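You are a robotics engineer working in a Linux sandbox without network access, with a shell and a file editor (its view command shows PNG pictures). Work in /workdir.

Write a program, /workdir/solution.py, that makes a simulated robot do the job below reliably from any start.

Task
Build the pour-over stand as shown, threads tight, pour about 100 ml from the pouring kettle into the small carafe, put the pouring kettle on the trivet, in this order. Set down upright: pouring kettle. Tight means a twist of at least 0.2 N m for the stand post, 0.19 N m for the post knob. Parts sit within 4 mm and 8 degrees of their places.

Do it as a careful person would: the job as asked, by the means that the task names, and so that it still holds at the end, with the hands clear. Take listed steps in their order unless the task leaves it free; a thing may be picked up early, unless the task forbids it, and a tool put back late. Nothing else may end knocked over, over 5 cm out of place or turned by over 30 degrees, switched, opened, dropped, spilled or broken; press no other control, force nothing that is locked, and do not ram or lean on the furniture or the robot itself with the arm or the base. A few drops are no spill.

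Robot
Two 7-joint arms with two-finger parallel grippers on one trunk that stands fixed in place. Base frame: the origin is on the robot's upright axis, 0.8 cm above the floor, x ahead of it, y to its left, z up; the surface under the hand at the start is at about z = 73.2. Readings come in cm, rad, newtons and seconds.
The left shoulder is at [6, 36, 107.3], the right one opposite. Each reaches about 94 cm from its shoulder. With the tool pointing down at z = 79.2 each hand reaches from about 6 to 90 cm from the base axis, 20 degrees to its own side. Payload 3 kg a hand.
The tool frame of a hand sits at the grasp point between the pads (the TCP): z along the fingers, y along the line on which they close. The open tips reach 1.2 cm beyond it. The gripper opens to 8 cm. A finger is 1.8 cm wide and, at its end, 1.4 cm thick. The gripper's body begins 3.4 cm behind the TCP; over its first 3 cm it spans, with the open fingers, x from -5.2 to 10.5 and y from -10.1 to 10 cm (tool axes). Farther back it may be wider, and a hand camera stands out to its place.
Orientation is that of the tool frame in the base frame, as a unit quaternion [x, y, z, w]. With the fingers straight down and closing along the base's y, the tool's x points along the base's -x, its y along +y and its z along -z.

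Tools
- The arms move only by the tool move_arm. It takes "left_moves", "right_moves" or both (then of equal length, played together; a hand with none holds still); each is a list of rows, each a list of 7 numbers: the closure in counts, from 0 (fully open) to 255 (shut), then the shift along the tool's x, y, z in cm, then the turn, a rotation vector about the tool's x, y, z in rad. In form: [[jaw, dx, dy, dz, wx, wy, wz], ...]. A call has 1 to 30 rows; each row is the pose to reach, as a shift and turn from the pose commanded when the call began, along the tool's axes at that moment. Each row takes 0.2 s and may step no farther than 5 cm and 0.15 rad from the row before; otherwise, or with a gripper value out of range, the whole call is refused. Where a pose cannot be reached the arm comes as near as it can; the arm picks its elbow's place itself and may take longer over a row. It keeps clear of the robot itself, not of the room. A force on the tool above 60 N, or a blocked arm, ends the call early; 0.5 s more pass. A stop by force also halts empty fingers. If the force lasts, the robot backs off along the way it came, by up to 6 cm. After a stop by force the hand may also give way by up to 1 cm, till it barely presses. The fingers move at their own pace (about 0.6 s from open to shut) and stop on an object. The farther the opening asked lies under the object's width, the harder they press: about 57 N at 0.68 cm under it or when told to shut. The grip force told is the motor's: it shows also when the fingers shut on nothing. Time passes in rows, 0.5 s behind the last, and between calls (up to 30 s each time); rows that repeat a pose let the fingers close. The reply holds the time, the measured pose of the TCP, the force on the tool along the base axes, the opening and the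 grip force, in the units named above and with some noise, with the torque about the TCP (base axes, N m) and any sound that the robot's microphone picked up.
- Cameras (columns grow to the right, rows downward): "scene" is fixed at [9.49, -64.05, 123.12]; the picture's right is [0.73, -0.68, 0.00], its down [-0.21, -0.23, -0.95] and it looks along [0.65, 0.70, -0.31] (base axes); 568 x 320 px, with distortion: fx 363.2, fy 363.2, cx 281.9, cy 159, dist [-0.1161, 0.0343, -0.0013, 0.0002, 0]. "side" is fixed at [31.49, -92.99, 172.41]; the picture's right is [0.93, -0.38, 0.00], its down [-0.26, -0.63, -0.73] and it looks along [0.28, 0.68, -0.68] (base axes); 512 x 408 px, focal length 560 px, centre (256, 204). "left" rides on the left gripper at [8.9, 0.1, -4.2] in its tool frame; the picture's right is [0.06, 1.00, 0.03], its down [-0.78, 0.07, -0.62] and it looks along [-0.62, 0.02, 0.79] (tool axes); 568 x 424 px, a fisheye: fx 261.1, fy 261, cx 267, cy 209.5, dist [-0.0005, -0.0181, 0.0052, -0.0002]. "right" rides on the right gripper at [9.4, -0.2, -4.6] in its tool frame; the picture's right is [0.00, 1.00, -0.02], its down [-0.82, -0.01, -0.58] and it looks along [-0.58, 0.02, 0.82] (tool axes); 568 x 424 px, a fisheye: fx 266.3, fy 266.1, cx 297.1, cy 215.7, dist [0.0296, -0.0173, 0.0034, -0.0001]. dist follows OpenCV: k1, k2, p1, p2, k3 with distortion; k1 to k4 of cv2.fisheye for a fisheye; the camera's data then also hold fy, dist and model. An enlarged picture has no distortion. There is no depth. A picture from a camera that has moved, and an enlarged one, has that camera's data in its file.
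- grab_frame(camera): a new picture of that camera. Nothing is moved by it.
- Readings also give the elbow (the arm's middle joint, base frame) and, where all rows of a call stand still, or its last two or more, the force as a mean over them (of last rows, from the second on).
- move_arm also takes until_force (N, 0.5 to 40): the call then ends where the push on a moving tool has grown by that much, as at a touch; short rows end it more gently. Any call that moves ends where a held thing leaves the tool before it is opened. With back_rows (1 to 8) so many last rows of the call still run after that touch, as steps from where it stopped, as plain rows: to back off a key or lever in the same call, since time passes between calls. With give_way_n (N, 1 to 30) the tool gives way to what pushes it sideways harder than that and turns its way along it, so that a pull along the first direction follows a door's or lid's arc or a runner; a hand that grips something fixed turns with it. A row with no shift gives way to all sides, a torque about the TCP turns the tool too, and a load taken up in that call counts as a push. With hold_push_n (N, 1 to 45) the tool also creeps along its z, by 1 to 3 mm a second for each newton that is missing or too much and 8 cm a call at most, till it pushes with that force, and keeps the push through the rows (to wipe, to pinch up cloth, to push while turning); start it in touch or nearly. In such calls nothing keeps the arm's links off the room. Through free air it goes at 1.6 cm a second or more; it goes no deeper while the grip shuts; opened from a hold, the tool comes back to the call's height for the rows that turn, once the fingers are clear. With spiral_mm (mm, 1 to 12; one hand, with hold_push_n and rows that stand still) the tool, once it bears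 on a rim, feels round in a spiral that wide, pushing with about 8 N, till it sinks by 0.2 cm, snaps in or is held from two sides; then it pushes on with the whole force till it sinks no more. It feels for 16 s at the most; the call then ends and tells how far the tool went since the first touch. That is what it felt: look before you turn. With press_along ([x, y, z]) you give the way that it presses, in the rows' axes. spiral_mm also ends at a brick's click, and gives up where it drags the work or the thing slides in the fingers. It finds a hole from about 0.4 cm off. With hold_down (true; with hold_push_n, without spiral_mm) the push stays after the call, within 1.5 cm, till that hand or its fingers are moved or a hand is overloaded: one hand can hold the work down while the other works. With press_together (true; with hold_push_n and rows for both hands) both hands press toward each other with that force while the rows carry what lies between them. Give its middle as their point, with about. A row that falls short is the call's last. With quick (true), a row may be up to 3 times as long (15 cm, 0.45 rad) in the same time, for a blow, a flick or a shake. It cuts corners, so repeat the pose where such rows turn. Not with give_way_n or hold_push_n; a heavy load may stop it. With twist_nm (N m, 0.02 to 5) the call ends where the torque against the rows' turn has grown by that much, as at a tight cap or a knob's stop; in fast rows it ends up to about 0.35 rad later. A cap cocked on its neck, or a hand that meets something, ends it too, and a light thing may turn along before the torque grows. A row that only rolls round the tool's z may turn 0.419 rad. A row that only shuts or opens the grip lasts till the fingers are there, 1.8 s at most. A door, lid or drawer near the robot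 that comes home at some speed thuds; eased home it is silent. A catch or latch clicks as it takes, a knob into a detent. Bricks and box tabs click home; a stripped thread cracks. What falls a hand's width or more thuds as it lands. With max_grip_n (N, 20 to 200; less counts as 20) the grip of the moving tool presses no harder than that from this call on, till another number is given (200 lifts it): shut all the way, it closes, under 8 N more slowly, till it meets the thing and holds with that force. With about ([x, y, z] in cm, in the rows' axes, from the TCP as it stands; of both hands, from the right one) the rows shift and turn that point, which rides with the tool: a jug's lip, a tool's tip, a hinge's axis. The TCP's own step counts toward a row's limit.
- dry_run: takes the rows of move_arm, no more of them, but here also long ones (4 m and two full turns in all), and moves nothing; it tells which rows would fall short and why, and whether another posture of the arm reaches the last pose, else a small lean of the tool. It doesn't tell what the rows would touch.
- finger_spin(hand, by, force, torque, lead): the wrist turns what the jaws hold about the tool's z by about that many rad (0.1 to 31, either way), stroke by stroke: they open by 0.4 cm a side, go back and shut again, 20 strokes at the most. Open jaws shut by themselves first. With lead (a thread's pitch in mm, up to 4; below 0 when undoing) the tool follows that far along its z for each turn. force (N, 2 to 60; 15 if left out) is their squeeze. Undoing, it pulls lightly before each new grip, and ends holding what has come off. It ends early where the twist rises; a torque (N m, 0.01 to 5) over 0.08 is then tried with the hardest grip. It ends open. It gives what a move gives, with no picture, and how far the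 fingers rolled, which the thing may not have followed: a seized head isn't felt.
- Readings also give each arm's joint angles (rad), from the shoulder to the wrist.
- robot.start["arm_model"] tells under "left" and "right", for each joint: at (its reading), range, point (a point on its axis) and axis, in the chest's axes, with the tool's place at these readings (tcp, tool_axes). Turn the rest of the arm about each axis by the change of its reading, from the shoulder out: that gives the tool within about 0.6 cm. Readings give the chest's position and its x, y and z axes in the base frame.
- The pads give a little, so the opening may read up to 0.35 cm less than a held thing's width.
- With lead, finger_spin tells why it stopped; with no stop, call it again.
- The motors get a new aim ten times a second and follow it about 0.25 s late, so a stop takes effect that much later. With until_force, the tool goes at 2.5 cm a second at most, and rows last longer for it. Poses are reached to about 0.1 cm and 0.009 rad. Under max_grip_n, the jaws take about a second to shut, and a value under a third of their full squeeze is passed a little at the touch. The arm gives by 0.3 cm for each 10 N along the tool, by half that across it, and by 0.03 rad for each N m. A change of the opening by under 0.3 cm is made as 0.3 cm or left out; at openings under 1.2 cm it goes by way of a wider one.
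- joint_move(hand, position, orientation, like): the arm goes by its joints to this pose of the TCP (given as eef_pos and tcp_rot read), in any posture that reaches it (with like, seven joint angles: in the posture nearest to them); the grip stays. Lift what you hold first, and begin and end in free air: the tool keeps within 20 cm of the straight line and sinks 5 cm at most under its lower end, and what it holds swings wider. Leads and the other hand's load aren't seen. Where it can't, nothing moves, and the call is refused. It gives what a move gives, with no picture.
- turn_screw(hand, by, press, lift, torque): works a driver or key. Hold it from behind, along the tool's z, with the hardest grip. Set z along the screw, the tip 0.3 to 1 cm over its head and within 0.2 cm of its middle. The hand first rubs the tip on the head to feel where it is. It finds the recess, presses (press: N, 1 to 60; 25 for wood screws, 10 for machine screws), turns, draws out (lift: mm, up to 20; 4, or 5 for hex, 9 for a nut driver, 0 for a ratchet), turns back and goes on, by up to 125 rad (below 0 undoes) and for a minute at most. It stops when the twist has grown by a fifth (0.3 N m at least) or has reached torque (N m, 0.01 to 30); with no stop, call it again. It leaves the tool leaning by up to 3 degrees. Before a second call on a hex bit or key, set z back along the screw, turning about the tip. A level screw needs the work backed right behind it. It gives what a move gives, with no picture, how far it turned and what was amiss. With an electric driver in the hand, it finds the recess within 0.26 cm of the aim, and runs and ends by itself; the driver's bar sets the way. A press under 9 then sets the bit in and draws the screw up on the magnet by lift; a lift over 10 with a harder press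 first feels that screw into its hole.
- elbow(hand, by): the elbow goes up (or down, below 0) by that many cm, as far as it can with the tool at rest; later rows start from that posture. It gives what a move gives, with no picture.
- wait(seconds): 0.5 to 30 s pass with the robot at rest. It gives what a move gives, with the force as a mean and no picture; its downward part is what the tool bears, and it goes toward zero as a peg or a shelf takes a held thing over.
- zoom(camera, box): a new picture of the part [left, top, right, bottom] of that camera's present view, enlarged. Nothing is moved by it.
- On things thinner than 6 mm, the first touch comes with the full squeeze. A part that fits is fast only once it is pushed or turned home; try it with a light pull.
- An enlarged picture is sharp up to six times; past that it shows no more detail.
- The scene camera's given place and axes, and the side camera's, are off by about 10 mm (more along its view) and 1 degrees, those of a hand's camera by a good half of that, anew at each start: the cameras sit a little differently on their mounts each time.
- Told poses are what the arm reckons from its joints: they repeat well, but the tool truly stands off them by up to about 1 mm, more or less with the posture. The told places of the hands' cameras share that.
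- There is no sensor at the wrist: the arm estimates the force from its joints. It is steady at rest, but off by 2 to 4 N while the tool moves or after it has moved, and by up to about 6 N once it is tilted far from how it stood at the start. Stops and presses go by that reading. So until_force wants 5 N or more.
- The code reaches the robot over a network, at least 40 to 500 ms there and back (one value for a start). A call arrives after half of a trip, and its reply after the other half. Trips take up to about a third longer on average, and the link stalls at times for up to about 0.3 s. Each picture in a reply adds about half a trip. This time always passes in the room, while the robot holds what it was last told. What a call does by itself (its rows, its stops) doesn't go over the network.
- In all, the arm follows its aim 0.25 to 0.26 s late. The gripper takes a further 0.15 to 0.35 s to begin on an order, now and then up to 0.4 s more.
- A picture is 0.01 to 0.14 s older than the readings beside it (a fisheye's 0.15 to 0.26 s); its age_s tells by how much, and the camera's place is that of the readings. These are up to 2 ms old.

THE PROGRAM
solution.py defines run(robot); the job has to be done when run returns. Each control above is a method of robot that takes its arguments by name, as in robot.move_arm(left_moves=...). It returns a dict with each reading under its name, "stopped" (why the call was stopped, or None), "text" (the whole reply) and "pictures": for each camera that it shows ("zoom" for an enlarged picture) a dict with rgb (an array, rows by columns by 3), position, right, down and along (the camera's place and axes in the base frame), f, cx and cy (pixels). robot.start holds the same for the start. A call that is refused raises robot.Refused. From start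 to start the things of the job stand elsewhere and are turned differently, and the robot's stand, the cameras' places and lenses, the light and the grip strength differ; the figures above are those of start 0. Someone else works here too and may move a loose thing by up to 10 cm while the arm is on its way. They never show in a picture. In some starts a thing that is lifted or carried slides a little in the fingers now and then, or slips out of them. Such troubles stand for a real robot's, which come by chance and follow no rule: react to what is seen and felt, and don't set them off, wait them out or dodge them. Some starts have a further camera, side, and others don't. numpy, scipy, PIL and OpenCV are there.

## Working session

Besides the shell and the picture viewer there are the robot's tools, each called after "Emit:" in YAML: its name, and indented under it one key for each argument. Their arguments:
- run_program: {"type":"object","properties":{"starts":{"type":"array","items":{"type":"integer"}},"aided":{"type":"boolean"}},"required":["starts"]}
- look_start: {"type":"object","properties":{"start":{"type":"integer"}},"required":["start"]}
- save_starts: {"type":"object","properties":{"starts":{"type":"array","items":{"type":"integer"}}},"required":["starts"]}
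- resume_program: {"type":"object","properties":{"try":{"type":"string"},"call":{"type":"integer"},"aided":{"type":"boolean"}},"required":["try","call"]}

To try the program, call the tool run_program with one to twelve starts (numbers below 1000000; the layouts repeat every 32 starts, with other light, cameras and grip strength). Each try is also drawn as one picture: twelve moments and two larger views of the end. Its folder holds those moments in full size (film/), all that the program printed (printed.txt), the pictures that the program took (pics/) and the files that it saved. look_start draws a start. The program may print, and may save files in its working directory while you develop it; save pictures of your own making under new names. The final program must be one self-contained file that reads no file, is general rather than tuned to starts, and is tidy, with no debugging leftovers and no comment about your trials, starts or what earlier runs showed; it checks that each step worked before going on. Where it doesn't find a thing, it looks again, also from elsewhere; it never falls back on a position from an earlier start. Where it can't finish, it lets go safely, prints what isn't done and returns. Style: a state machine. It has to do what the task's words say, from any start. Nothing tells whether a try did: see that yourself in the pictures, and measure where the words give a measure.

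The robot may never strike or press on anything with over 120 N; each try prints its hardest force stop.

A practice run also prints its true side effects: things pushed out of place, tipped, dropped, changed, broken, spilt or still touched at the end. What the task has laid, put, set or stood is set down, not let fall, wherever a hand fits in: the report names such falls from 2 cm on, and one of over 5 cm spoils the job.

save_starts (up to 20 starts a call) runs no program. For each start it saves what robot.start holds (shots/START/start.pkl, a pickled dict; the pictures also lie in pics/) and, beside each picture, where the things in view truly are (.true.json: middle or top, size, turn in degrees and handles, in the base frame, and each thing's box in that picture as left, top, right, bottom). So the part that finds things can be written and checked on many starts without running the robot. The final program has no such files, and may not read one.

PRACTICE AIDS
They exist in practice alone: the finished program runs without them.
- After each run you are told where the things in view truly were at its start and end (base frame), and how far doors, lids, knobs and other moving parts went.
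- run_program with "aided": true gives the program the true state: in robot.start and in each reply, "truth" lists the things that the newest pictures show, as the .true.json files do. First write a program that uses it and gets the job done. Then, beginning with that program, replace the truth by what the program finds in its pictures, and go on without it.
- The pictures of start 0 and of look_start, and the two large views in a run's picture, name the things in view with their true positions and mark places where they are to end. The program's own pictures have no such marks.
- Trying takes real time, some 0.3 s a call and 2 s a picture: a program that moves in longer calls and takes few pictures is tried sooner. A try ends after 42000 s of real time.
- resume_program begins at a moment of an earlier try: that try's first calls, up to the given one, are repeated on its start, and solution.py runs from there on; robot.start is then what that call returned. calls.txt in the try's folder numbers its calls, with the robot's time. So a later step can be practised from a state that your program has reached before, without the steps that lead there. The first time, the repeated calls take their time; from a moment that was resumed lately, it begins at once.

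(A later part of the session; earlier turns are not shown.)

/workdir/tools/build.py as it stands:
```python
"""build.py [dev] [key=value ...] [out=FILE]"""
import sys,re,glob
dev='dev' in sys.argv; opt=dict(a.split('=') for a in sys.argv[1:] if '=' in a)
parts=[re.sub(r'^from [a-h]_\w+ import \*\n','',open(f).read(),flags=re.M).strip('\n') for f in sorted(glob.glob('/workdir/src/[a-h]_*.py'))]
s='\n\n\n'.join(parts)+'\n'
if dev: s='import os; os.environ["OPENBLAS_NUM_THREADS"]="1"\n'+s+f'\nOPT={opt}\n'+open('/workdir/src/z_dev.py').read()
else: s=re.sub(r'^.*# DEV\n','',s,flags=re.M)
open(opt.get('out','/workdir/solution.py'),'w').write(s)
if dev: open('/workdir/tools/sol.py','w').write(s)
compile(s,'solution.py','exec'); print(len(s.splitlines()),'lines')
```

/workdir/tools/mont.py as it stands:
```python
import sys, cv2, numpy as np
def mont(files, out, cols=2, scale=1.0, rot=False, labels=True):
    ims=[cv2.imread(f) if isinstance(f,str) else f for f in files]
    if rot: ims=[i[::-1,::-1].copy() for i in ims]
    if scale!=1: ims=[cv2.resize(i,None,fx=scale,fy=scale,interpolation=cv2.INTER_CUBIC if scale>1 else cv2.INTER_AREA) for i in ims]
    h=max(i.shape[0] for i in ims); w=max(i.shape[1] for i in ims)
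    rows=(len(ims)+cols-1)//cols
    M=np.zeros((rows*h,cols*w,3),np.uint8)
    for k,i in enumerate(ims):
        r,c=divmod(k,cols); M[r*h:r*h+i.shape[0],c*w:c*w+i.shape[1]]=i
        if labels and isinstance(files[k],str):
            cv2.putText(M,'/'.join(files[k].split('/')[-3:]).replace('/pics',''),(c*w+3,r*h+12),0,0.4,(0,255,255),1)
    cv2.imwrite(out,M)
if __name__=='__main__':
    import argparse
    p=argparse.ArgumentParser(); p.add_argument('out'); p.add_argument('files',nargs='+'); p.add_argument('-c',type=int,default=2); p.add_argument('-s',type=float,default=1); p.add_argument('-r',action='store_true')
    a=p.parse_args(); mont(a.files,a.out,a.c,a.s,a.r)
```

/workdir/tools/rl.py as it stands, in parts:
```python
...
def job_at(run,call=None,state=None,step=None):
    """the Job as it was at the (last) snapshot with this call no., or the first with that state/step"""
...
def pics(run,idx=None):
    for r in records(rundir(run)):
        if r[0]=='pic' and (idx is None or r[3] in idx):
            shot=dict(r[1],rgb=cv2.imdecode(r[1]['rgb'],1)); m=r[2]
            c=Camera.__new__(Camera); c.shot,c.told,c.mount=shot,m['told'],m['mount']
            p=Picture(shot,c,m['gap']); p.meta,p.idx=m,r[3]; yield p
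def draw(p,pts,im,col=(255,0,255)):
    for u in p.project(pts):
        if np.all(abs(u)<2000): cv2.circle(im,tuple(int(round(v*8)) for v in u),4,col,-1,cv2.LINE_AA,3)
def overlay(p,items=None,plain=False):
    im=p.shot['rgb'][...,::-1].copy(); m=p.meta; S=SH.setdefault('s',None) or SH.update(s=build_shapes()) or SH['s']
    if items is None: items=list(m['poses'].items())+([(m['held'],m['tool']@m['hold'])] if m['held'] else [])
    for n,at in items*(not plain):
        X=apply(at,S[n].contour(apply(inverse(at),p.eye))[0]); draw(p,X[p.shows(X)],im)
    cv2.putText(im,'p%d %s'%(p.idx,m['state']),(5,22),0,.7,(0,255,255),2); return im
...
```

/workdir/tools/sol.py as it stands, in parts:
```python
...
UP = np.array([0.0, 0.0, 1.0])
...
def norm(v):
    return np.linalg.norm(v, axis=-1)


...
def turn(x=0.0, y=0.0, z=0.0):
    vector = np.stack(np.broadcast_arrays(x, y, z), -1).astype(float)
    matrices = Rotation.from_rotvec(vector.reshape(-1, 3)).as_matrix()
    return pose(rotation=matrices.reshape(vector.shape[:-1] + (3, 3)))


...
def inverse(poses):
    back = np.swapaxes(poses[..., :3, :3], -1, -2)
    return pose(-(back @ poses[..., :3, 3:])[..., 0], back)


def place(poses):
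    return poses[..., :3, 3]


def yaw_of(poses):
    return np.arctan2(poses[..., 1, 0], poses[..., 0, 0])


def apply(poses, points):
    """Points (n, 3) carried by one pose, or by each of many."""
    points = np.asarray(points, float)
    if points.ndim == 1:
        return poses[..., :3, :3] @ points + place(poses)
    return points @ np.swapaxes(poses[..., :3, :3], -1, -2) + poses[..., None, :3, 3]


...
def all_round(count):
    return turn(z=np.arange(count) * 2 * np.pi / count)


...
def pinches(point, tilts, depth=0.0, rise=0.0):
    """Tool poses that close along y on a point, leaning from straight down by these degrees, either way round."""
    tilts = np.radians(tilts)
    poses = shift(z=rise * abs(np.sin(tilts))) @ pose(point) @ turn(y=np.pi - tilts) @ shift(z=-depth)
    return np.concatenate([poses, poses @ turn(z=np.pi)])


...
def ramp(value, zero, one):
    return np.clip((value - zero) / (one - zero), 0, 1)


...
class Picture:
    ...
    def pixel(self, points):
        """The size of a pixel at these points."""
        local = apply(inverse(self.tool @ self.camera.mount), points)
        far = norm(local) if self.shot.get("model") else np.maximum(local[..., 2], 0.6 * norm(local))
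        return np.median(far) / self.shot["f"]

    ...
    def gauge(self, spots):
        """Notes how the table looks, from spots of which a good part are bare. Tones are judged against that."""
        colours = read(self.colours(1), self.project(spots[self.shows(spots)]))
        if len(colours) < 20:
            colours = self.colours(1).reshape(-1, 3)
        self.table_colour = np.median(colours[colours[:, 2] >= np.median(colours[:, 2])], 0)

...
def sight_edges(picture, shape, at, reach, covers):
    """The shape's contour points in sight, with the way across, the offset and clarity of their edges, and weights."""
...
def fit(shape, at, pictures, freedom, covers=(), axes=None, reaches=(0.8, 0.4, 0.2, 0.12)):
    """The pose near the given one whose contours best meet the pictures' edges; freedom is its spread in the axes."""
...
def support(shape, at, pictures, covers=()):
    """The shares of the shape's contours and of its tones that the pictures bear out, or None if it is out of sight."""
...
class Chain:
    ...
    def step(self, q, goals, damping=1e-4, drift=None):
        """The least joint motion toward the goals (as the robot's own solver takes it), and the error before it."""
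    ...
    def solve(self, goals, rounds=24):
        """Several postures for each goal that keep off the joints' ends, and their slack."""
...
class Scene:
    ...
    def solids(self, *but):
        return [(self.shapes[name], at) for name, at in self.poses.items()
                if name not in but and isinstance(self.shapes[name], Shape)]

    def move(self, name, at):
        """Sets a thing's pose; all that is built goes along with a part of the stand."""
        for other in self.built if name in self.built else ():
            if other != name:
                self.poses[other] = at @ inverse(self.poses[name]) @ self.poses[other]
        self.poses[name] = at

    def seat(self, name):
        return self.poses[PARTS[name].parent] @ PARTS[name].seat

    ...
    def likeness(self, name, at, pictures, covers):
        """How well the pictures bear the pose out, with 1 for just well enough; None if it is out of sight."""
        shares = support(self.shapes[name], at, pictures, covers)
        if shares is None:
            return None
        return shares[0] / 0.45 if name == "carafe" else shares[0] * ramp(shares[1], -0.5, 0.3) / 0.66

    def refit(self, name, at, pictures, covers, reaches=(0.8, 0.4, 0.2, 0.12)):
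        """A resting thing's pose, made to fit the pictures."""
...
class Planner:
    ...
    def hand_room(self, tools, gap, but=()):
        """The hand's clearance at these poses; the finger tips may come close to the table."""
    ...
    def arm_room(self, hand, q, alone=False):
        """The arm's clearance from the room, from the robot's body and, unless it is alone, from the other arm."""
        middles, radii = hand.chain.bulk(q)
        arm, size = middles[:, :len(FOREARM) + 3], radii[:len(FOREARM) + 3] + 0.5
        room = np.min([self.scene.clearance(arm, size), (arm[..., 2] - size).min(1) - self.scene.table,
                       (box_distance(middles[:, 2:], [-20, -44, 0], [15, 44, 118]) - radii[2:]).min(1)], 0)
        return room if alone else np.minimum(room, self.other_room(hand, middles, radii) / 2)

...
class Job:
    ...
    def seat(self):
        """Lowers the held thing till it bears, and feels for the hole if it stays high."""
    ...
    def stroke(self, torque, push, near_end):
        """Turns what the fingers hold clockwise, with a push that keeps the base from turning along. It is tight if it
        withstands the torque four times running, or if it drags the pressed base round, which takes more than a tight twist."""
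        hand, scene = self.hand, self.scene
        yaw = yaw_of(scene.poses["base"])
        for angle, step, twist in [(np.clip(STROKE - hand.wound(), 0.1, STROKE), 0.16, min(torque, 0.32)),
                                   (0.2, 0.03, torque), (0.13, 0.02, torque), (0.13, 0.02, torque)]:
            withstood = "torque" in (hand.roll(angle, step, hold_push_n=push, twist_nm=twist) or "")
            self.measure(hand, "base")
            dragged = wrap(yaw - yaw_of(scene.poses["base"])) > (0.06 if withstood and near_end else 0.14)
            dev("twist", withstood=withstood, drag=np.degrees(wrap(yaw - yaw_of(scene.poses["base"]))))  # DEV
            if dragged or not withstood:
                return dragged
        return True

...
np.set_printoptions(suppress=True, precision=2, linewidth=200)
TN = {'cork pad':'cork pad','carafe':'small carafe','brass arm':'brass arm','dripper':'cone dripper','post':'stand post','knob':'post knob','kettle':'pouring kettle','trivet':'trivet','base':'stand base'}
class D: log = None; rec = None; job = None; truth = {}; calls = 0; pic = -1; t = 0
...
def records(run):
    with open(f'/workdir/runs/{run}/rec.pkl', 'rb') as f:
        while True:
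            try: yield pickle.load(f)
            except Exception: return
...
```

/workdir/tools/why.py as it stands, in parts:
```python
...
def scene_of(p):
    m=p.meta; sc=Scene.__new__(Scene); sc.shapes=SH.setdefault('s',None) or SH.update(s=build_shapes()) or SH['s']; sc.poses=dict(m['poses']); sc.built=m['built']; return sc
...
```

View /workdir/tmp/a.png

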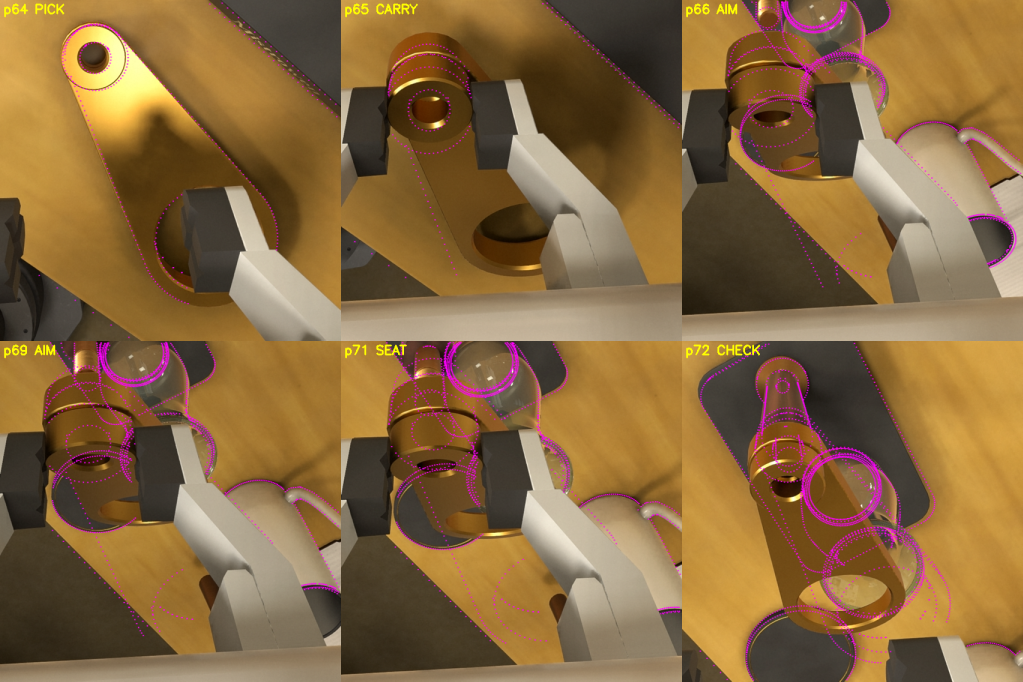

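```bash
cd /workdir/tools && cat > holds.py <<'E'
"""holds.py GLOB name: grasp, grip force, true tilts and hold likeness of each carry"""
from rl import *
for d in sorted(glob.glob(f'/workdir/runs/{sys.argv[1]}_*')):
    run=os.path.basename(d); cur=None; allc=[]
    for r in records(run):
        if r[0]=='snap':
            j=r[2]['job']; side=['left','right'][r[2]['hand']]
            if r[2]['state']=='CARRY' and j['name']==sys.argv[2]: cur=dict(g=j['grasp'],f=None,t=[],l=[]); allc.append(cur)
            elif r[2]['state'] not in ('AIM','POUR'): cur=None
        if cur is None: continue
        if r[0]=='call' and side+'_grasp_force' in r[3] and cur['f'] is None: cur['f']=(r[3][side+'_grasp_force'],r[3][side+'_finger_gap'])
        if r[0]=='pic' and TN[sys.argv[2]] in r[2]['truth']: cur['t'].append(r[2]['truth'][TN[sys.argv[2]]]['tilt'])
        if r[0]=='dev' and r[1]=='hold': cur['l'].append(round(float(r[2]['like']),2))
    for c in allc: print(run,'z',c['g'][:3,2].round(2),'x',c['g'][:3,0].round(1),c['f'],'tilt',c['t'][:2],'like',c['l'][:3])
E
python holds.py '04[367]' 'brass arm'
```

```text
043_start0 z [ 0.  0. -1.] x [-0.9 -0.5 -0. ] (57.1, 2.56) tilt [0] like [1.24]
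043_start0 z [ 0.  0. -1.] x [-0.9 -0.5 -0. ] None tilt [36] like [1.35]
043_start0 z [ 0.  0. -1.] x [-0.9 -0.5 -0. ] None tilt [36] like [1.3]
043_start1 z [ 0.  0. -1.] x [-0.9 -0.5 -0. ] (43.1, 2.56) tilt [1, 0] like [1.32, 1.33, 1.2]
043_start3 z [ 0.23  0.12 -0.97] x [-0.8 -0.5 -0.3] (35.0, 2.58) tilt [1, 0] like [1.16, 1.11, 1.0]
043_start5 z [ 0. -0. -1.] x [-0.9  0.5 -0. ] (58.2, 2.55) tilt [1, 1] like [0.95, 0.93, 1.03]
043_start7 z [ 0.  0. -1.] x [-0.9 -0.5 -0. ] (46.6, 2.55) tilt [0, 0] like [1.28, 1.33, 1.32]
043_start8 z [ 0.  0. -1.] x [1. 0. 0.] (50.1, 2.56) tilt [0, 1] like [1.39, 1.19, 1.15]
046_start0 z [ 0.  0. -1.] x [-1.  0. -0.] (56.8, 2.56) tilt [0, 0] like [1.4, 1.32, 1.36]
046_start1 z [ 0.  0. -1.] x [-0.9 -0.5 -0. ] (43.8, 2.56) tilt [1, 0] like [1.31, 1.35, 1.34]
046_start2 z [ 0.  0. -1.] x [-0.9 -0.5 -0. ] (36.2, 2.57) tilt [0, 0] like [1.31, 1.33, 1.33]
046_start4 z [-0.44  0.24 -0.87] x [-0.8  0.4  0.5] (54.8, 2.52) tilt [0, 0] like [1.4, 1.36, 1.36]
046_start5 z [ 0.  0. -1.] x [-0.9 -0.5 -0. ] (58.0, 2.55) tilt [2, 1] like [1.28, 1.33, 1.31]
046_start8 z [ 0.  0. -1.] x [0.9 0.5 0. ] (50.2, 2.56) tilt [0, 0] like [1.43, 1.43, 1.43]
046_start9 z [ 0. -0. -1.] x [ 0.9 -0.5  0. ] (63.7, 2.54) tilt [0, 1] like [1.43, 1.4, 1.41]
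047_start10 z [ 0.  0. -1.] x [-0.9 -0.5 -0. ] (49.6, 2.56) tilt [0, 0] like [1.32, 1.35, 1.3]
047_start11 z [ 0.  0. -1.] x [-0.9 -0.5 -0. ] (66.9, 2.55) tilt [0, 1] like [1.33, 1.32, 1.31]
047_start12 z [ 0. -0. -1.] x [-0.9  0.5 -0. ] (53.8, 2.55) tilt [1, 1] like [1.24, 1.24, 1.26]
047_start13 z [ 0. -0. -1.] x [-0.9  0.5 -0. ] (34.3, 2.57) tilt [0, 0] like [1.31, 1.35, 1.36]
047_start14 z [ 0.44  0.24 -0.87] x [0.8 0.4 0.5] (34.3, 2.55) tilt [0, 2] like [1.42, 1.45, 1.46]
047_start15 z [-0.44  0.24 -0.87] x [-0.8  0.4  0.5] (65.0, 2.49) tilt [20, 27] like [0.84, 0.42, 0.42]
047_start3 z [ 0.23  0.12 -0.97] x [-0.8 -0.5 -0.3] (34.9, 2.58) tilt [0, 0] like [1.39, 1.33, 1.33]
047_start5 z [ 0.  0. -1.] x [-0.9 -0.5 -0. ] (58.1, 2.55) tilt [2, 1] like [1.32, 1.32, 1.35]
047_start6 z [ 0.  0. -1.] x [-0.9 -0.5 -0. ] (61.0, 2.56) tilt [0, 0] like [1.3, 1.29, 1.27]
047_start8 z [ 0.  0. -1.] x [1. 0. 0.] (49.7, 2.56) tilt [0, 0] like [1.41, 1.41, 1.41]
```

```bash
cd /workdir/tools; grep -v "twist\|stroke" ../runs/047_start7/log.txt | cut -c1-150 | sed -n '/^PICK ..brass/,$p' | head -22; grep -n -m12 "search p[12]" ../runs/047_start7/log.txt | cut -c1-100; cat why.py | head -30;  python rl.py 047:7 83,84,85,86,87,88 3 0.6
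```

```text
PICK ['brass arm'] right  call 268 t 474.7 cpu 59 cost 2.8
    measure p84 brass arm by=[-0.02 -0.08  0.  ] like=1.44 err=[ 0.04 -0.03 -0.14]
Trouble in PICK: the fingers missed the brass arm
RECOVER ['brass arm'] right  call 279 t 497.2 cpu 60 cost 2.8
SEARCH ['brass arm'] right  call 281 t 502.1 cpu 60 cost 2.8
    search p86 brass arm merit=[0.43 0.43]
    search p87 brass arm merit=[0.43 0.39]
    search p88 brass arm merit=[0.4  0.29]
    search p89 brass arm merit=[0.41 0.35 0.28]
    search p90 brass arm merit=[0.46 0.39 0.32]
Trouble in SEARCH: not found: brass arm
RECOVER ['brass arm'] right  call 310 t 551.0 cpu 70 cost 1.1
SEARCH ['brass arm'] right  call 311 t 553.7 cpu 70 cost 1.1
    search p92 brass arm merit=[0.43 0.3  0.28]
    search p93 brass arm merit=[0.38 0.24]
    search p94 brass arm merit=[0.39 0.21]
    search p95 brass arm merit=[0.44 0.3 ]
    search p96 brass arm merit=[0.49 0.43 0.37]
Trouble in SEARCH: not found: brass arm
RECOVER ['brass arm'] right  call 336 t 592.7 cpu 78 cost 1.3
SEARCH ['brass arm'] right  call 337 t 595.6 cpu 78 cost 1.3
    search p98 brass arm merit=[0.47 0.31 0.28]
6:    search p15 kettle merit=[1.36 0.99 0.94]
7:    search p15 trivet merit=[1.48]
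8:    search p15 dripper merit=[1.36 0.42]
9:    search p15 brass arm merit=[1.47 1.08 0.83]
10:    search p15 post merit=[1.   0.46 0.4 ]
11:    search p15 cork pad merit=[1.44 0.95 0.64]
12:    search p15 carafe merit=[1.8  0.37]
13:    search p15 knob merit=[1.48]
15:    search p17 post merit=[0.93 0.76 0.76]
16:    search p18 post merit=[0.87 0.81 0.46]
17:    search p19 post merit=[0.46 0.41 0.23]
18:    search p20 post merit=[0.32 0.1  0.1 ]
"""why.py RUN:start:pic:name ... : support figures and a picture with met (green) / unmet (red) contour"""
from rl import *
def scene_of(p):
    m=p.meta; sc=Scene.__new__(Scene); sc.shapes=SH.setdefault('s',None) or SH.update(s=build_shapes()) or SH['s']; sc.poses=dict(m['poses']); sc.built=m['built']; return sc
def covers_of(sc,p,n):
    m=p.meta; return sc.solids(n)+([(sc.shapes[m['held']],m['tool']@m['hold'])] if m['held'] not in (None,n) else [])
if __name__=='__main__':
  ims=[]
  for a in sys.argv[1:]:
    r,s,i,n=a.split(':'); n=n.replace('-',' '); p=next(pics(f'{r}:{s}',[int(i)])); sc=scene_of(p); cov=covers_of(sc,p,n)
    at=sc.refit(n,sc.poses[n],[p],cov) if n in sc.poses else p.meta['tool']@p.meta['hold']; sh=sc.shapes[n]
    im=overlay(p,[]); e=sight_edges(p,sh,at,0.2,cov)
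    if e:
        pts,_,off,cl,w=e; ok=ramp(cl,.15,.65)*ramp(abs(off)-p.pixel(pts),.14,.04)
        draw(p,pts[ok>.5],im,(0,255,0)); draw(p,pts[ok<=.5],im,(0,0,255))
    X,t=sh.patches(apply(inverse(at),p.eye)); X=apply(at,X); seen=in_sight(p,X,cov); c=read(p.colours(2),p.project(X[seen]))
    print(a,np.round(support(sh,at,[p],cov) or 0,2),'table',p.table_colour,{k:np.median(c[t[seen]==k],0) for k in set(t[seen].tolist())}); ims.append(im)
  mont(ims,'/workdir/tmp/a.png',min(len(ims),3),1 if len(ims)<3 else .75)
```

View /workdir/tmp/a.png

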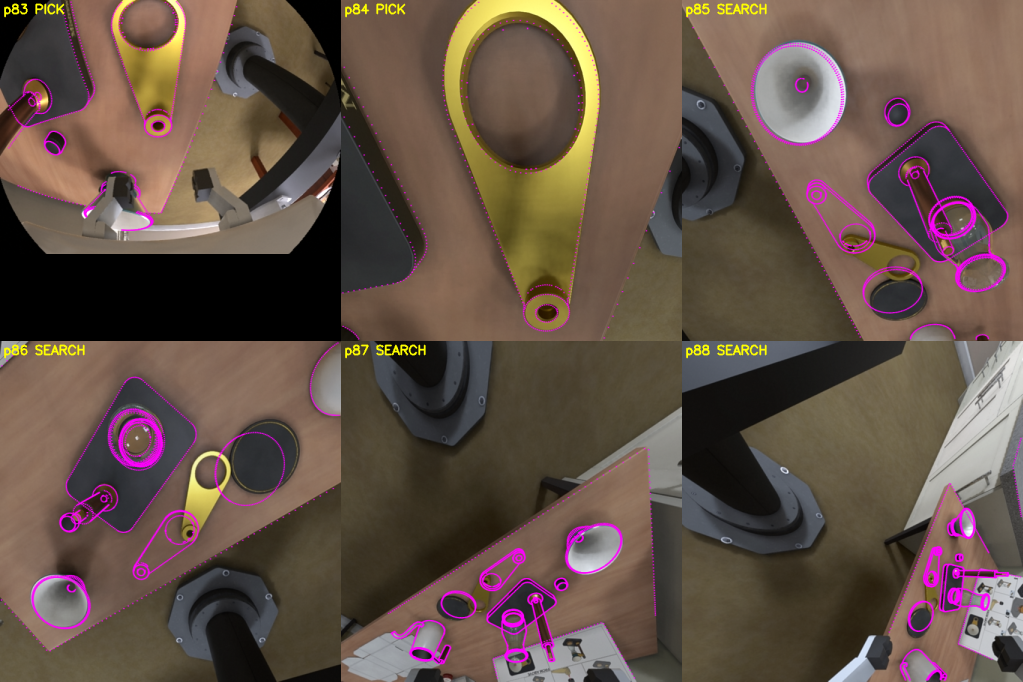

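```bash
cd /workdir/tools && sed -n 14,30p ../runs/047_start7/log.txt | cut -c1-120; python - <<'E'
from rl import *
job=job_at('047:7',state='PLAN'); P=list(pics('047:7',[8,10,12,16,17,22]))
print(P[0].meta['truth'].get('stand post'), job.scene.poses['post'])
ims=[]
for p in P:
    p.camera.mount=job.hands[p.meta['side']=='right'].camera.mount
    at=job.scene.poses['post']; im=overlay(p,[])
    e=sight_edges(p,job.scene.shapes['post'],at,0.2,job.scene.solids('post'))
    p.gauge(apply(job.scene.poses["room"], np.mgrid[2:38, -70:-2, 0:1].reshape(3, -1).T))
    print(p.idx,support(job.scene.shapes['post'],at,[p],job.scene.solids('post')),p.table_colour)
    if e:
        pts,_,off,cl,w=e; ok=ramp(cl,.15,.65)*ramp(abs(off)-p.pixel(pts),.14,.04)
        draw(p,pts[ok>.5],im,(0,255,0)); draw(p,pts[ok<=.5],im,(0,0,255))
    ims.append(im)
mont(ims,'/workdir/tmp/a.png',3,0.7)
E
```

```text
SEARCH ['cork pad'] left  call 36 t 38.8 cpu 12 cost 0.9
    search p17 post merit=[0.93 0.76 0.76]
    search p18 post merit=[0.87 0.81 0.46]
    search p19 post merit=[0.46 0.41 0.23]
    search p20 post merit=[0.32 0.1  0.1 ]
    search p21 post merit=[0.27 0.12 0.1 ]
Trouble in SEARCH: not found: post
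RECOVER ['cork pad'] left  call 63 t 97.0 cpu 23 cost 1.7
SEARCH ['cork pad'] left  call 64 t 100.1 cpu 23 cost 1.7
    search p23 post merit=[1.33 0.95 0.9 ]
PLAN ['cork pad'] left  call 72 t 110.0 cpu 25 cost 0.8
PICK ['cork pad'] left  call 72 t 110.0 cpu 26 cost 2.0
    measure p25 cork pad by=[-0.02 -0.07  0.  ] like=1.26 err=[-0.01  0.02 -0.14]
CARRY ['cork pad'] left  call 81 t 128.4 cpu 27 cost 2.0
    hold p26 cork pad by=[-0.02 -0.03 -0.02] rot=[ 0.05 -0.09 -0.05] like=1.28 k=0 err=[-0.01  0.04 -0.2 ]
AIM ['cork pad'] left  call 86 t 136.3 cpu 28 cost 0.8
    hold p27 cork pad by=[-0.02 -0.    0.  ] rot=[ 0.05  0.04 -0.03] like=1.26 k=0 err=[-0.06  0.01 -0.2 ]
{'name': 'stand post', 'centre': [69.3, 36.7, 75.9], 'size': [3.8, 3.8, 17.9], 'yaw': -129.0, 'tilt': 93, 'foot_top_z': [73.0, 78.9]} [[ 0.04 -0.52 -0.85 76.95]
 [-0.02 -0.85  0.52 32.14]
 [-1.    0.   -0.04 76.13]
 [ 0.    0.    0.    1.  ]]
8 (np.float64(0.8764707177105963), np.float32(0.6051827)) [4.8  0.21 0.26]
10 (np.float64(0.8854326445658527), np.float32(0.26071143)) [4.81 0.21 0.26]
12 (np.float64(0.8897991434298625), np.float32(0.7811911)) [4.87 0.21 0.3 ]
16 (np.float64(0.7241661905598368), np.float32(0.39596656)) [4.78 0.21 0.26]
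17 (np.float64(0.8632578163343111), np.float32(0.45383897)) [4.85 0.19 0.23]
22 (np.float64(0.8826880018967016), np.float32(0.6866631)) [4.83 0.21 0.26]
```

View /workdir/tmp/a.png

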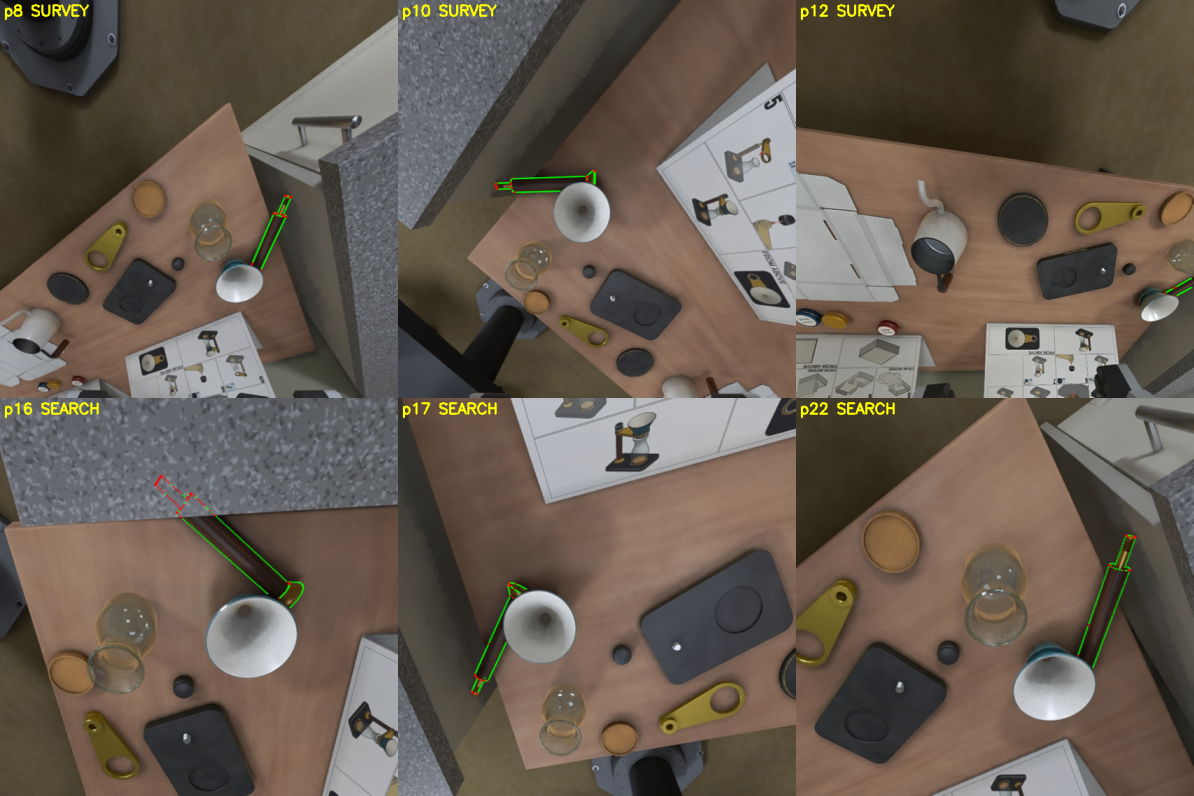

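```bash
cd /workdir/tools; cd ..; python tools/build.py dev; cd tools; python - <<'E'
from rl import *
import sol
job=job_at('047:13'); sc=job.scene; pl=job.planner; h=job.hands[0]
print({k:apply(inverse(sc.poses['room']),place(v)).round(1)[:2] for k,v in sc.poses.items()}, place(sc.poses['room']), place(sc.poses['knob']))
print(h.chain.low,h.chain.high)
for tilt in (30,45,52,58):
    g=pinches(0.75*UP,[tilt],0.75,0.7); poses=sc.poses['knob']@all_round(24)
    tools=(poses@g[:,None]).reshape(-1,4,4)
    room=pl.hand_room(tools,4.4,['knob']); q,sl=h.chain.solve(tools,60)
    d=norm(apply(tools,[0,0,-21])-h.chain.points[0]); miss=h.chain.step(q.reshape(-1,7),np.repeat(tools,6,0))[1].reshape(-1,6)
    for i in np.argsort(d+100*(room<0))[:4]: k=miss[i].argmin(); print(tilt,i,'d %.1f room %.1f miss %.1f'%(d[i],room[i],miss[i,k]),q[i,k],'arm %.1f'%pl.arm_room(h,q[i,k][None],True)[0])
E
```

```text
1973 lines
{'base': array([ 19.4, -33. ]), 'room': array([0., 0.]), 'leaflet': array([ 43.2, -41. ]), 'kettle': array([ 24.8, -65. ]), 'trivet': array([  7.1, -49.8]), 'dripper': array([ 32.7, -23.6]), 'knob': array([ 42.3, -10.3]), 'cork pad': array([ 19.2, -36. ]), 'carafe': array([ 19.2, -36. ]), 'post': array([ 19.8, -26.7]), 'brass arm': array([ 19.8, -26.7])} [54.87 34.6  74.57] [97.72 27.03 74.57]
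[-2.86 -1.73 -2.86  0.1  -2.86 -0.58 -3.65] [2.86 1.73 2.86 3.04 2.86 3.12 2.08]
30 47 d 82.4 room 0.1 miss 5.9 [ 0.06  1.73  0.25  0.16 -0.13  0.77 -3.38] arm 2.4
30 46 d 83.4 room 0.7 miss 7.0 [ 0.02  1.74  0.47  0.16 -0.2   0.85 -3.73] arm 1.3
30 45 d 85.0 room 1.6 miss 9.6 [ 0.05  1.73 -0.13  0.16  0.54  0.98  2.22] arm -0.4
30 44 d 87.2 room 1.4 miss 13.9 [0.01 1.74 0.04 0.14 0.42 1.16 1.99] arm -2.3
45 47 d 78.7 room 0.2 miss 3.6 [ 0.02  1.78  0.45  0.21 -0.23  0.41 -3.47] arm 0.9
45 46 d 80.0 room 0.3 miss 4.2 [-0.06  1.79  0.86  0.24 -0.36  0.54 -3.89] arm -2.9
45 45 d 82.4 room 0.3 miss 6.4 [0.04 1.74 0.04 0.18 0.68 0.78 2.  ] arm -3.1
45 44 d 85.7 room 1.0 miss 6.7 [ 0.11  1.95 -2.41  0.38 -3.06  1.24  1.75] arm -6.0
52 47 d 77.4 room 0.2 miss 4.6 [-0.02  1.82  0.61  0.25 -0.32  0.25 -3.55] arm -1.6
52 44 d 85.3 room 0.4 miss 6.4 [ 0.12  1.96 -2.28  0.38 -3.03  1.22  1.66] arm -7.7
52 43 d 89.4 room 0.4 miss 15.6 [-0.06  1.73 -2.31  0.11 -2.99  1.28  1.46] arm -2.4
52 42 d 93.8 room 0.4 miss 23.5 [-0.15  1.65 -2.38  0.1  -2.97  1.42  1.3 ] arm -2.2
58 0 d 76.4 room -6.4 miss 3.7 [ 0.09  1.84 -0.25  0.18 -0.09  0.13  0.4 ] arm -1.4
58 24 d 76.4 room -0.3 miss 3.7 [ 0.09  1.84 -0.25  0.18 -0.09  0.13 -2.74] arm -1.4
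58 23 d 76.6 room -6.4 miss 4.0 [ 0.1   1.82  0.36  0.19  0.18  0.16 -0.63] arm 1.8
58 47 d 76.6 room -0.3 miss 6.4 [0.19 1.75 0.01 0.3  0.76 0.15 2.31] arm -0.3
```

```bash
cd /workdir/tools; python - <<'E'
from rl import *
from collections import defaultdict
L=defaultdict(list); R=defaultdict(list); R2=defaultdict(list); H=defaultdict(list); C=defaultdict(list)
for d in sorted(glob.glob('/workdir/runs/04[67]_*')):
    run=os.path.basename(d)
    for r in records(run):
        if r[0]=='snap': st=r[2]['state']; nm=r[2]['job']['name']; via=r[2]['job']['stops'] is not None
        if (run,nm) in (('047_start14','kettle'),('047_start15','brass arm'),('047_start12','knob')) if r[0]=='dev' else True: continue
        if r[1]=='hold':
            L[nm].append(r[2]['like']); (R if st=='CARRY' else R2)[nm].append(norm(r[2]['rot']))
        if r[1]=='seat' and not via: H[nm].append(r[2]['high'])
        if r[1]=='check': C[nm].append((r[2]['like'],norm(r[2]['off'][:2])))
for n in L: print(n,'like',np.percentile(L[n],[0,3,10,50]),'rot first',np.percentile(R[n],[50,90,100]),'later',np.percentile(R2[n],[90,100]),'high',np.percentile(H[n],[0,50,90,100]),'check',np.min(C[n],0)[0].round(2),np.max(C[n],0)[1].round(2))
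E
grep -B12 -A6 "cork pad is not" ../runs/047_start14/log.txt | cut -c1-150; python rel.py 047; sed -n '/^class Shape/,$p' ../src/b_shapes.py | head -75
```

```text
cork pad like [1.13 1.17 1.2  1.24] rot first [0.23 0.47 0.51] later [0.29 1.1 ] high [-0.07  0.21  0.39  0.42] check 1.25 0.4
carafe like [1.63 1.68 1.74 1.82] rot first [0.41 0.75 0.96] later [0.37 1.2 ] high [-0.26  0.08  0.3   0.42] check 1.54 0.49
post like [0.99 1.17 1.3  1.42] rot first [0.28 0.63 1.17] later [0.45 1.13] high [-0.31 -0.01  0.58  0.63] check 1.28 0.3
brass arm like [1.07 1.22 1.28 1.33] rot first [0.45 1.06 1.6 ] later [0.43 5.96] high [-0.21  0.    3.01  3.16] check 1.09 0.12
knob like [1.19 1.2  1.23 1.34] rot first [0.12 0.22 0.29] later [0.17 0.28] high [-0.1   0.03  0.09  0.11] check 1.29 0.53
dripper like [1.1  1.13 1.19 1.31] rot first [0.67 1.12 1.33] later [ 0.44 13.95] high [-0.08  0.08  1.79  2.27] check 1.15 0.57
kettle like [1.03 1.08 1.15 1.26] rot first [0.52 0.92 1.07] later [0.94 1.17] high [-0.16  0.09  0.18  0.5 ] check 1.09 0.32
    aim p25 miss=[-0.06 -0.08]
    hold p26 cork pad by=[-0.02 -0.01  0.01] rot=[-0.08 -0.08 -0.05] like=1.24 k=0 err=[-0.03  0.1  -0.13]
    aim p26 miss=[-0.02  0.04]
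SEAT ['cork pad'] right  call 73 t 124.7 cpu 20 cost 0.8
    hold p27 cork pad by=[ 0.01 -0.   -0.  ] rot=[-0.02 -0.27 -0.08] like=1.24 k=0 err=[-0.03  0.13 -0.12]
    seat p27 high=0.41
    ! move_arm  stopped in row 3 (right hand): it sank and bears again, or is held from two sides; the commanded pose is now the measured one {}
    spiral p27 high=-0.09 found=stopped in row 3 (right hand): it sank and bears again, or is held from two sides; the commanded pose is now the measu
RELEASE ['cork pad'] right  call 76 t 138.0 cpu 20 cost 0.8
CHECK ['cork pad'] right  call 78 t 143.0 cpu 20 cost 0.8
    measure p28 base by=[-0.01  0.02  0.  ] like=1.45 err=[-0.08  0.05 -0.15]
    check p28 cork pad off=[ 0.1  -0.39  0.  ] rot=[-0.05  0.04  0.  ] like=1.32 err=[-0.01 -0.   -0.15]
Trouble in CHECK: the cork pad is not in its place
RECOVER ['cork pad'] right  call 79 t 143.0 cpu 20 cost 0.8
SEARCH ['cork pad'] right  call 80 t 144.8 cpu 20 cost 0.8
    search p30 cork pad merit=[1.45 1.41]
PLAN ['cork pad'] right  call 88 t 157.4 cpu 22 cost 0.9
CHECK ['cork pad'] right  call 88 t 157.4 cpu 22 cost 0.9
    measure p31 base by=[ 0.2 -0.   0. ] like=1.41 err=[ 0.13  0.05 -0.15]
3  armyaw -2  base 0.9/-2°  cara-base 0.22  cara-cork 0.20/6.5  cork-base 0.20  drip-arm 0.08  drip-base 0.26
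5  armyaw 2  base 0.3/0°  cara-base 0.27  cara-cork 0.10/6.5  cork-base 0.23  drip-arm 0.05  drip-base 0.27
6  armyaw 3  base 1.4/-7°  cara-base 0.19  cara-cork 0.00/6.5  cork-base 0.19  drip-arm 0.06  drip-base 0.50
7  base 0.2/2°  cara-base 0.29  cara-cork 0.10/6.6  cork-base 0.23
8  armyaw 2  base 1.0/-16°  cara-base 0.30  cara-cork 0.22/6.6  cork-base 0.12  drip-arm 0.06  drip-base 0.43
10  armyaw -1  base 0.5/-4°  cara-base 0.17  cara-cork 0.00/6.6  cork-base 0.17  drip-arm 0.02  drip-base 0.22
11  armyaw 3  base 0.9/-5°  cara-base 0.27  cara-cork 0.14/6.5  cork-base 0.22  drip-arm 0.11  drip-base 0.56
12  base 0.7/-4°  cara-base 0.17  cara-cork 0.00/6.5  cork-base 0.17
13  base 0.0/0°  cara-base 0.05  cara-cork 0.10/6.5  cork-base 0.15
14  armyaw 1  base 0.9/5°  cara-base 0.26  cara-cork 0.10/6.6  cork-base 0.20  drip-arm 0.11  drip-base 0.30
15  base 0.4/-4°  cara-base 0.23  cara-cork 0.28/6.5  cork-base 0.20
class Shape:
    """A rigid thing made of (rings, tone) skins: its edges, its surface and the distance to it."""

    def __init__(self, *skins, fine=0.2):
        self.fine, self.grid = fine, None
        edges, faces = zip(*(self._skin(rings, tone) for rings, tone in skins))
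        self.edge, self.tangent, self.side_a, self.side_b, self.length = (np.concatenate(v) for v in zip(*edges))
        self.surface, self.normal, self.tone = (np.concatenate(v) for v in zip(*faces))
        self.sharp = np.sum(self.side_a * self.side_b, -1) < 0.77
        self.low, self.high = self.surface.min(0), self.surface.max(0)
        self.middle = (self.low + self.high) / 2
        self.radius = norm(self.surface - self.middle).max()
        self.hull = self.surface[thin_out(self.surface, 1.0)]
        samples = thin_out(self.surface, 5 * fine)
        self.samples = samples[self.tone[samples] > 0]

    def _skin(self, rings, tone):
        ahead = np.roll(rings, -1, 1)
        facing = unit(np.cross(ahead[1:] - rings[:-1], rings[1:] - ahead[:-1]))
        rims = np.concatenate([-facing[:1], facing, -facing[-1:]])
        pairs = ((rings, rings[:-1]), (ahead, rings[1:]), (rims[:-1], np.roll(facing, 1, 1)), (rims[1:], facing))
        start, end, side_a, side_b = (np.concatenate([v.reshape(-1, 3) for v in pair]) for pair in pairs)
        length = norm(end - start)
        count = np.ceil((length - 0.02) / (1.5 * self.fine)).astype(int)
        i, share = spread(count)
        edges = (start[i] + (end - start)[i] * share[:, None], unit(end - start)[i], side_a[i], side_b[i],
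                 length[i] / count[i])
        a, b, c, d = (v.reshape(-1, 3) for v in (rings[:-1], ahead[:-1], rings[1:], ahead[1:]))
        i, share = spread(np.ceil(norm(c - a) / (0.7 * self.fine)).astype(int))
        start, end = a[i] + (c - a)[i] * share[:, None], b[i] + (d - b)[i] * share[:, None]
        j, share = spread(np.ceil(norm(end - start) / (0.7 * self.fine)).astype(int))
        return edges, (start[j] + (end - start)[j] * share[:, None], facing.reshape(-1, 3)[i[j]], np.full(len(j), tone))

    def distance(self, points):
        """Distance from the surface, for points in the shape's frame."""
        pad = np.full(3, 12 * self.fine)
        if self.grid is None:
            free = np.ones(np.ceil((self.high - self.low + 2 * pad) / self.fine).astype(int) + 2, bool)
            free[tuple(np.round((self.surface - self.low + pad) / self.fine).astype(int).T)] = False
            self.grid = (ndimage.distance_transform_edt(free) * self.fine).astype(np.float32)
        near = np.clip(points, self.low - pad, self.high + pad)
        cell = ((near - self.low + pad) / self.fine + 0.5).astype(int)
        inner = self.grid[cell[..., 0], cell[..., 1], cell[..., 2]]
        return np.maximum(inner, norm(points - np.clip(points, self.low, self.high)))

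    def hides(self, points, eye):
        """Which points the shape hides from the eye (all in the shape's frame)."""
        way = unit(eye - points)
        along = np.sum((self.middle - points) * way, -1)
        half = np.sqrt(np.maximum(self.radius ** 2 - norm(points + way * along[:, None] - self.middle) ** 2, 0))
        gone, end = np.maximum(along - half, 0), np.minimum(along + half, norm(eye - points))
        hidden = np.zeros(len(points), bool)
        live = np.flatnonzero(gone < end)
        while len(live):
            gap = self.distance(points[live] + way[live] * gone[live, None])
            hidden[live] = gap < 0.5 * self.fine
            gone[live] += np.maximum(gap - self.fine, 0.4 * self.fine)
            live = live[~hidden[live] & (gone[live] < end[live])]
        return hidden

    def contour(self, eye):
        """The edges in sight from the eye: points, tangents and weights."""
        sight = eye - self.edge
        front_a, front_b = np.sum(self.side_a * sight, -1) > 0, np.sum(self.side_b * sight, -1) > 0
        i = np.flatnonzero((front_a != front_b) | (self.sharp & front_a))
        outward = unit(self.side_a[i] + self.side_b[i])
        seen = ~self.hides(self.edge[i] + (1.6 * outward + 2 * unit(sight[i])) * self.fine, eye)
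        weight = self.length[i] * np.where(front_a[i] != front_b[i], 1.0, 0.4)
        return self.edge[i][seen], self.tangent[i][seen], weight[seen]

    def patches(self, eye):
        """Points of the surface that face the eye, and their tones."""
        i = self.samples[np.sum(self.normal[self.samples] * unit(eye - self.surface[self.samples]), -1) > 0.45]
        i = i[~self.hides(self.surface[i] + 2.5 * self.fine * self.normal[i], eye)]
        return self.surface[i], self.tone[i]
```

```bash
cd /workdir/tools; cat > ayaw.py <<'E'
"""ayaw.py GLOB: arm yaw against the base (vision; truth in brackets) and base yaw through the knob's screwing"""
from rl import *
from why import scene_of
for d in sorted(glob.glob(f'/workdir/runs/{sys.argv[1]}_*')):
    run=os.path.basename(d).replace('_start',':'); out=[]; y0=None; tw={}
    idx=[]
    for r in records(os.path.basename(d)):
        if r[0]=='pic' and r[2]['step']==['knob'] and r[2]['state'] in('SCREW','CHECK'): idx.append(r[3])
        if r[0]=='dev' and r[1]=='twist': tw[r[3]]=r[2]['withstood']
    for p in pics(run,idx[:2]+idx[-9:]):
        T=p.meta['truth']; sc=scene_of(p)
        if 'stand base' not in T or 'brass arm' not in T: continue
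        sc.move('base',sc.refit('base',sc.poses['base'],[p],sc.solids('base'),(2,1.2,.8,.4,.2,.12)))
        y=np.degrees(yaw_of(sc.poses['base'])); y0=y if y0 is None else y0
        a=max((fit(sc.shapes['brass arm'],sc.seat('brass arm')@turn(z=z),[p],(.1,.1,.05,.01,.05,.2),sc.solids('brass arm'),sc.seat('brass arm')) for z in (-.06,0,.06)),key=lambda a:sc.likeness('brass arm',a,[p],sc.solids('brass arm')) or 0)
        l=sc.likeness('brass arm',a,[p],sc.solids('brass arm')) or 0
        out.append('%s%.0f:%s(%d)'%('*'*bool(tw.get(p.idx)),y-y0,'%.1f'%np.degrees(yaw_of(inverse(sc.seat('brass arm'))@a)) if l>.9 else '?',(T['brass arm']['yaw']-T['stand base']['yaw']+180)%360-180))
    if out: print(run,*out)
E
python ayaw.py '04[67]'
```

```text
046:0 0:?(1) -1:2.7(1)
046:1 0:-1.7(0) 1:-1.1(-1) 1:0.3(0) 1:?(0)
046:2 0:-1.7(-1) -1:-1.2(-1) -5:-1.5(-1)
046:4 0:-4.8(-5) 0:1.3(1) 1:-0.0(1)
046:5 0:-1.6(-1) -3:-1.1(-2) -2:-1.3(-2)
046:8 0:5.2(1) 0:4.6(1) -5:0.7(1)
046:9 0:4.5(3) -0:2.9(2)
047:10 0:3.0(0) 0:2.2(0) *-0:1.4(-1) -0:0.9(-1) *-0:4.7(6) -0:1.0(1) *0:7.1(8) *-0:-1.3(-1) *-0:-1.6(-1) *-0:-1.9(-1) -0:-4.0(-1)
047:11 0:-0.2(1) *0:-1.9(1) -1:3.6(1) -1:3.7(1) -1:3.3(2) -1:2.2(2) *-1:3.0(3) *-1:1.7(3) *-1:2.2(3) *-2:1.9(2) -2:-3.0(2)
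047:12 0:2.0(0)
047:14 0:2.7(1) -0:?(2) 0:5.8(4) 0:3.0(2) *1:2.2(4) 1:0.8(2) *1:4.1(4) *1:1.0(1) *1:0.9(1) *1:1.5(1) 1:2.1(1)
047:3 0:5.2(3) -1:5.6(3) -1:6.2(4) *-1:0.3(4) -1:0.1(4) -1:4.9(3) *-1:4.8(4) *-1:3.2(-1) *-1:0.5(-2) *-1:0.6(-2) -1:-1.3(-2)
047:5 0:-1.8(1) -1:1.5(1) -0:2.2(2) -0:2.2(2) 0:1.6(1) 0:1.7(2) *0:4.3(7) *0:0.9(2) *0:0.9(2) *0:0.3(2) 1:1.2(2)
047:6 0:-1.0(1) 0:2.8(1) -0:3.2(1) -0:3.3(1) -0:2.9(1) -0:2.0(2) *0:6.0(8) *0:1.7(3) *-0:1.0(2) *-0:0.8(3) -0:-3.1(3)
047:8 0:0.9(1) -0:-2.0(1) -0:-1.8(2) -0:-2.0(2) -0:-2.0(2) -0:-2.0(2) -0:-1.6(1) *-3:6.9(8) *-4:0.8(2) *-4:0.4(2) -4:1.1(2)
```

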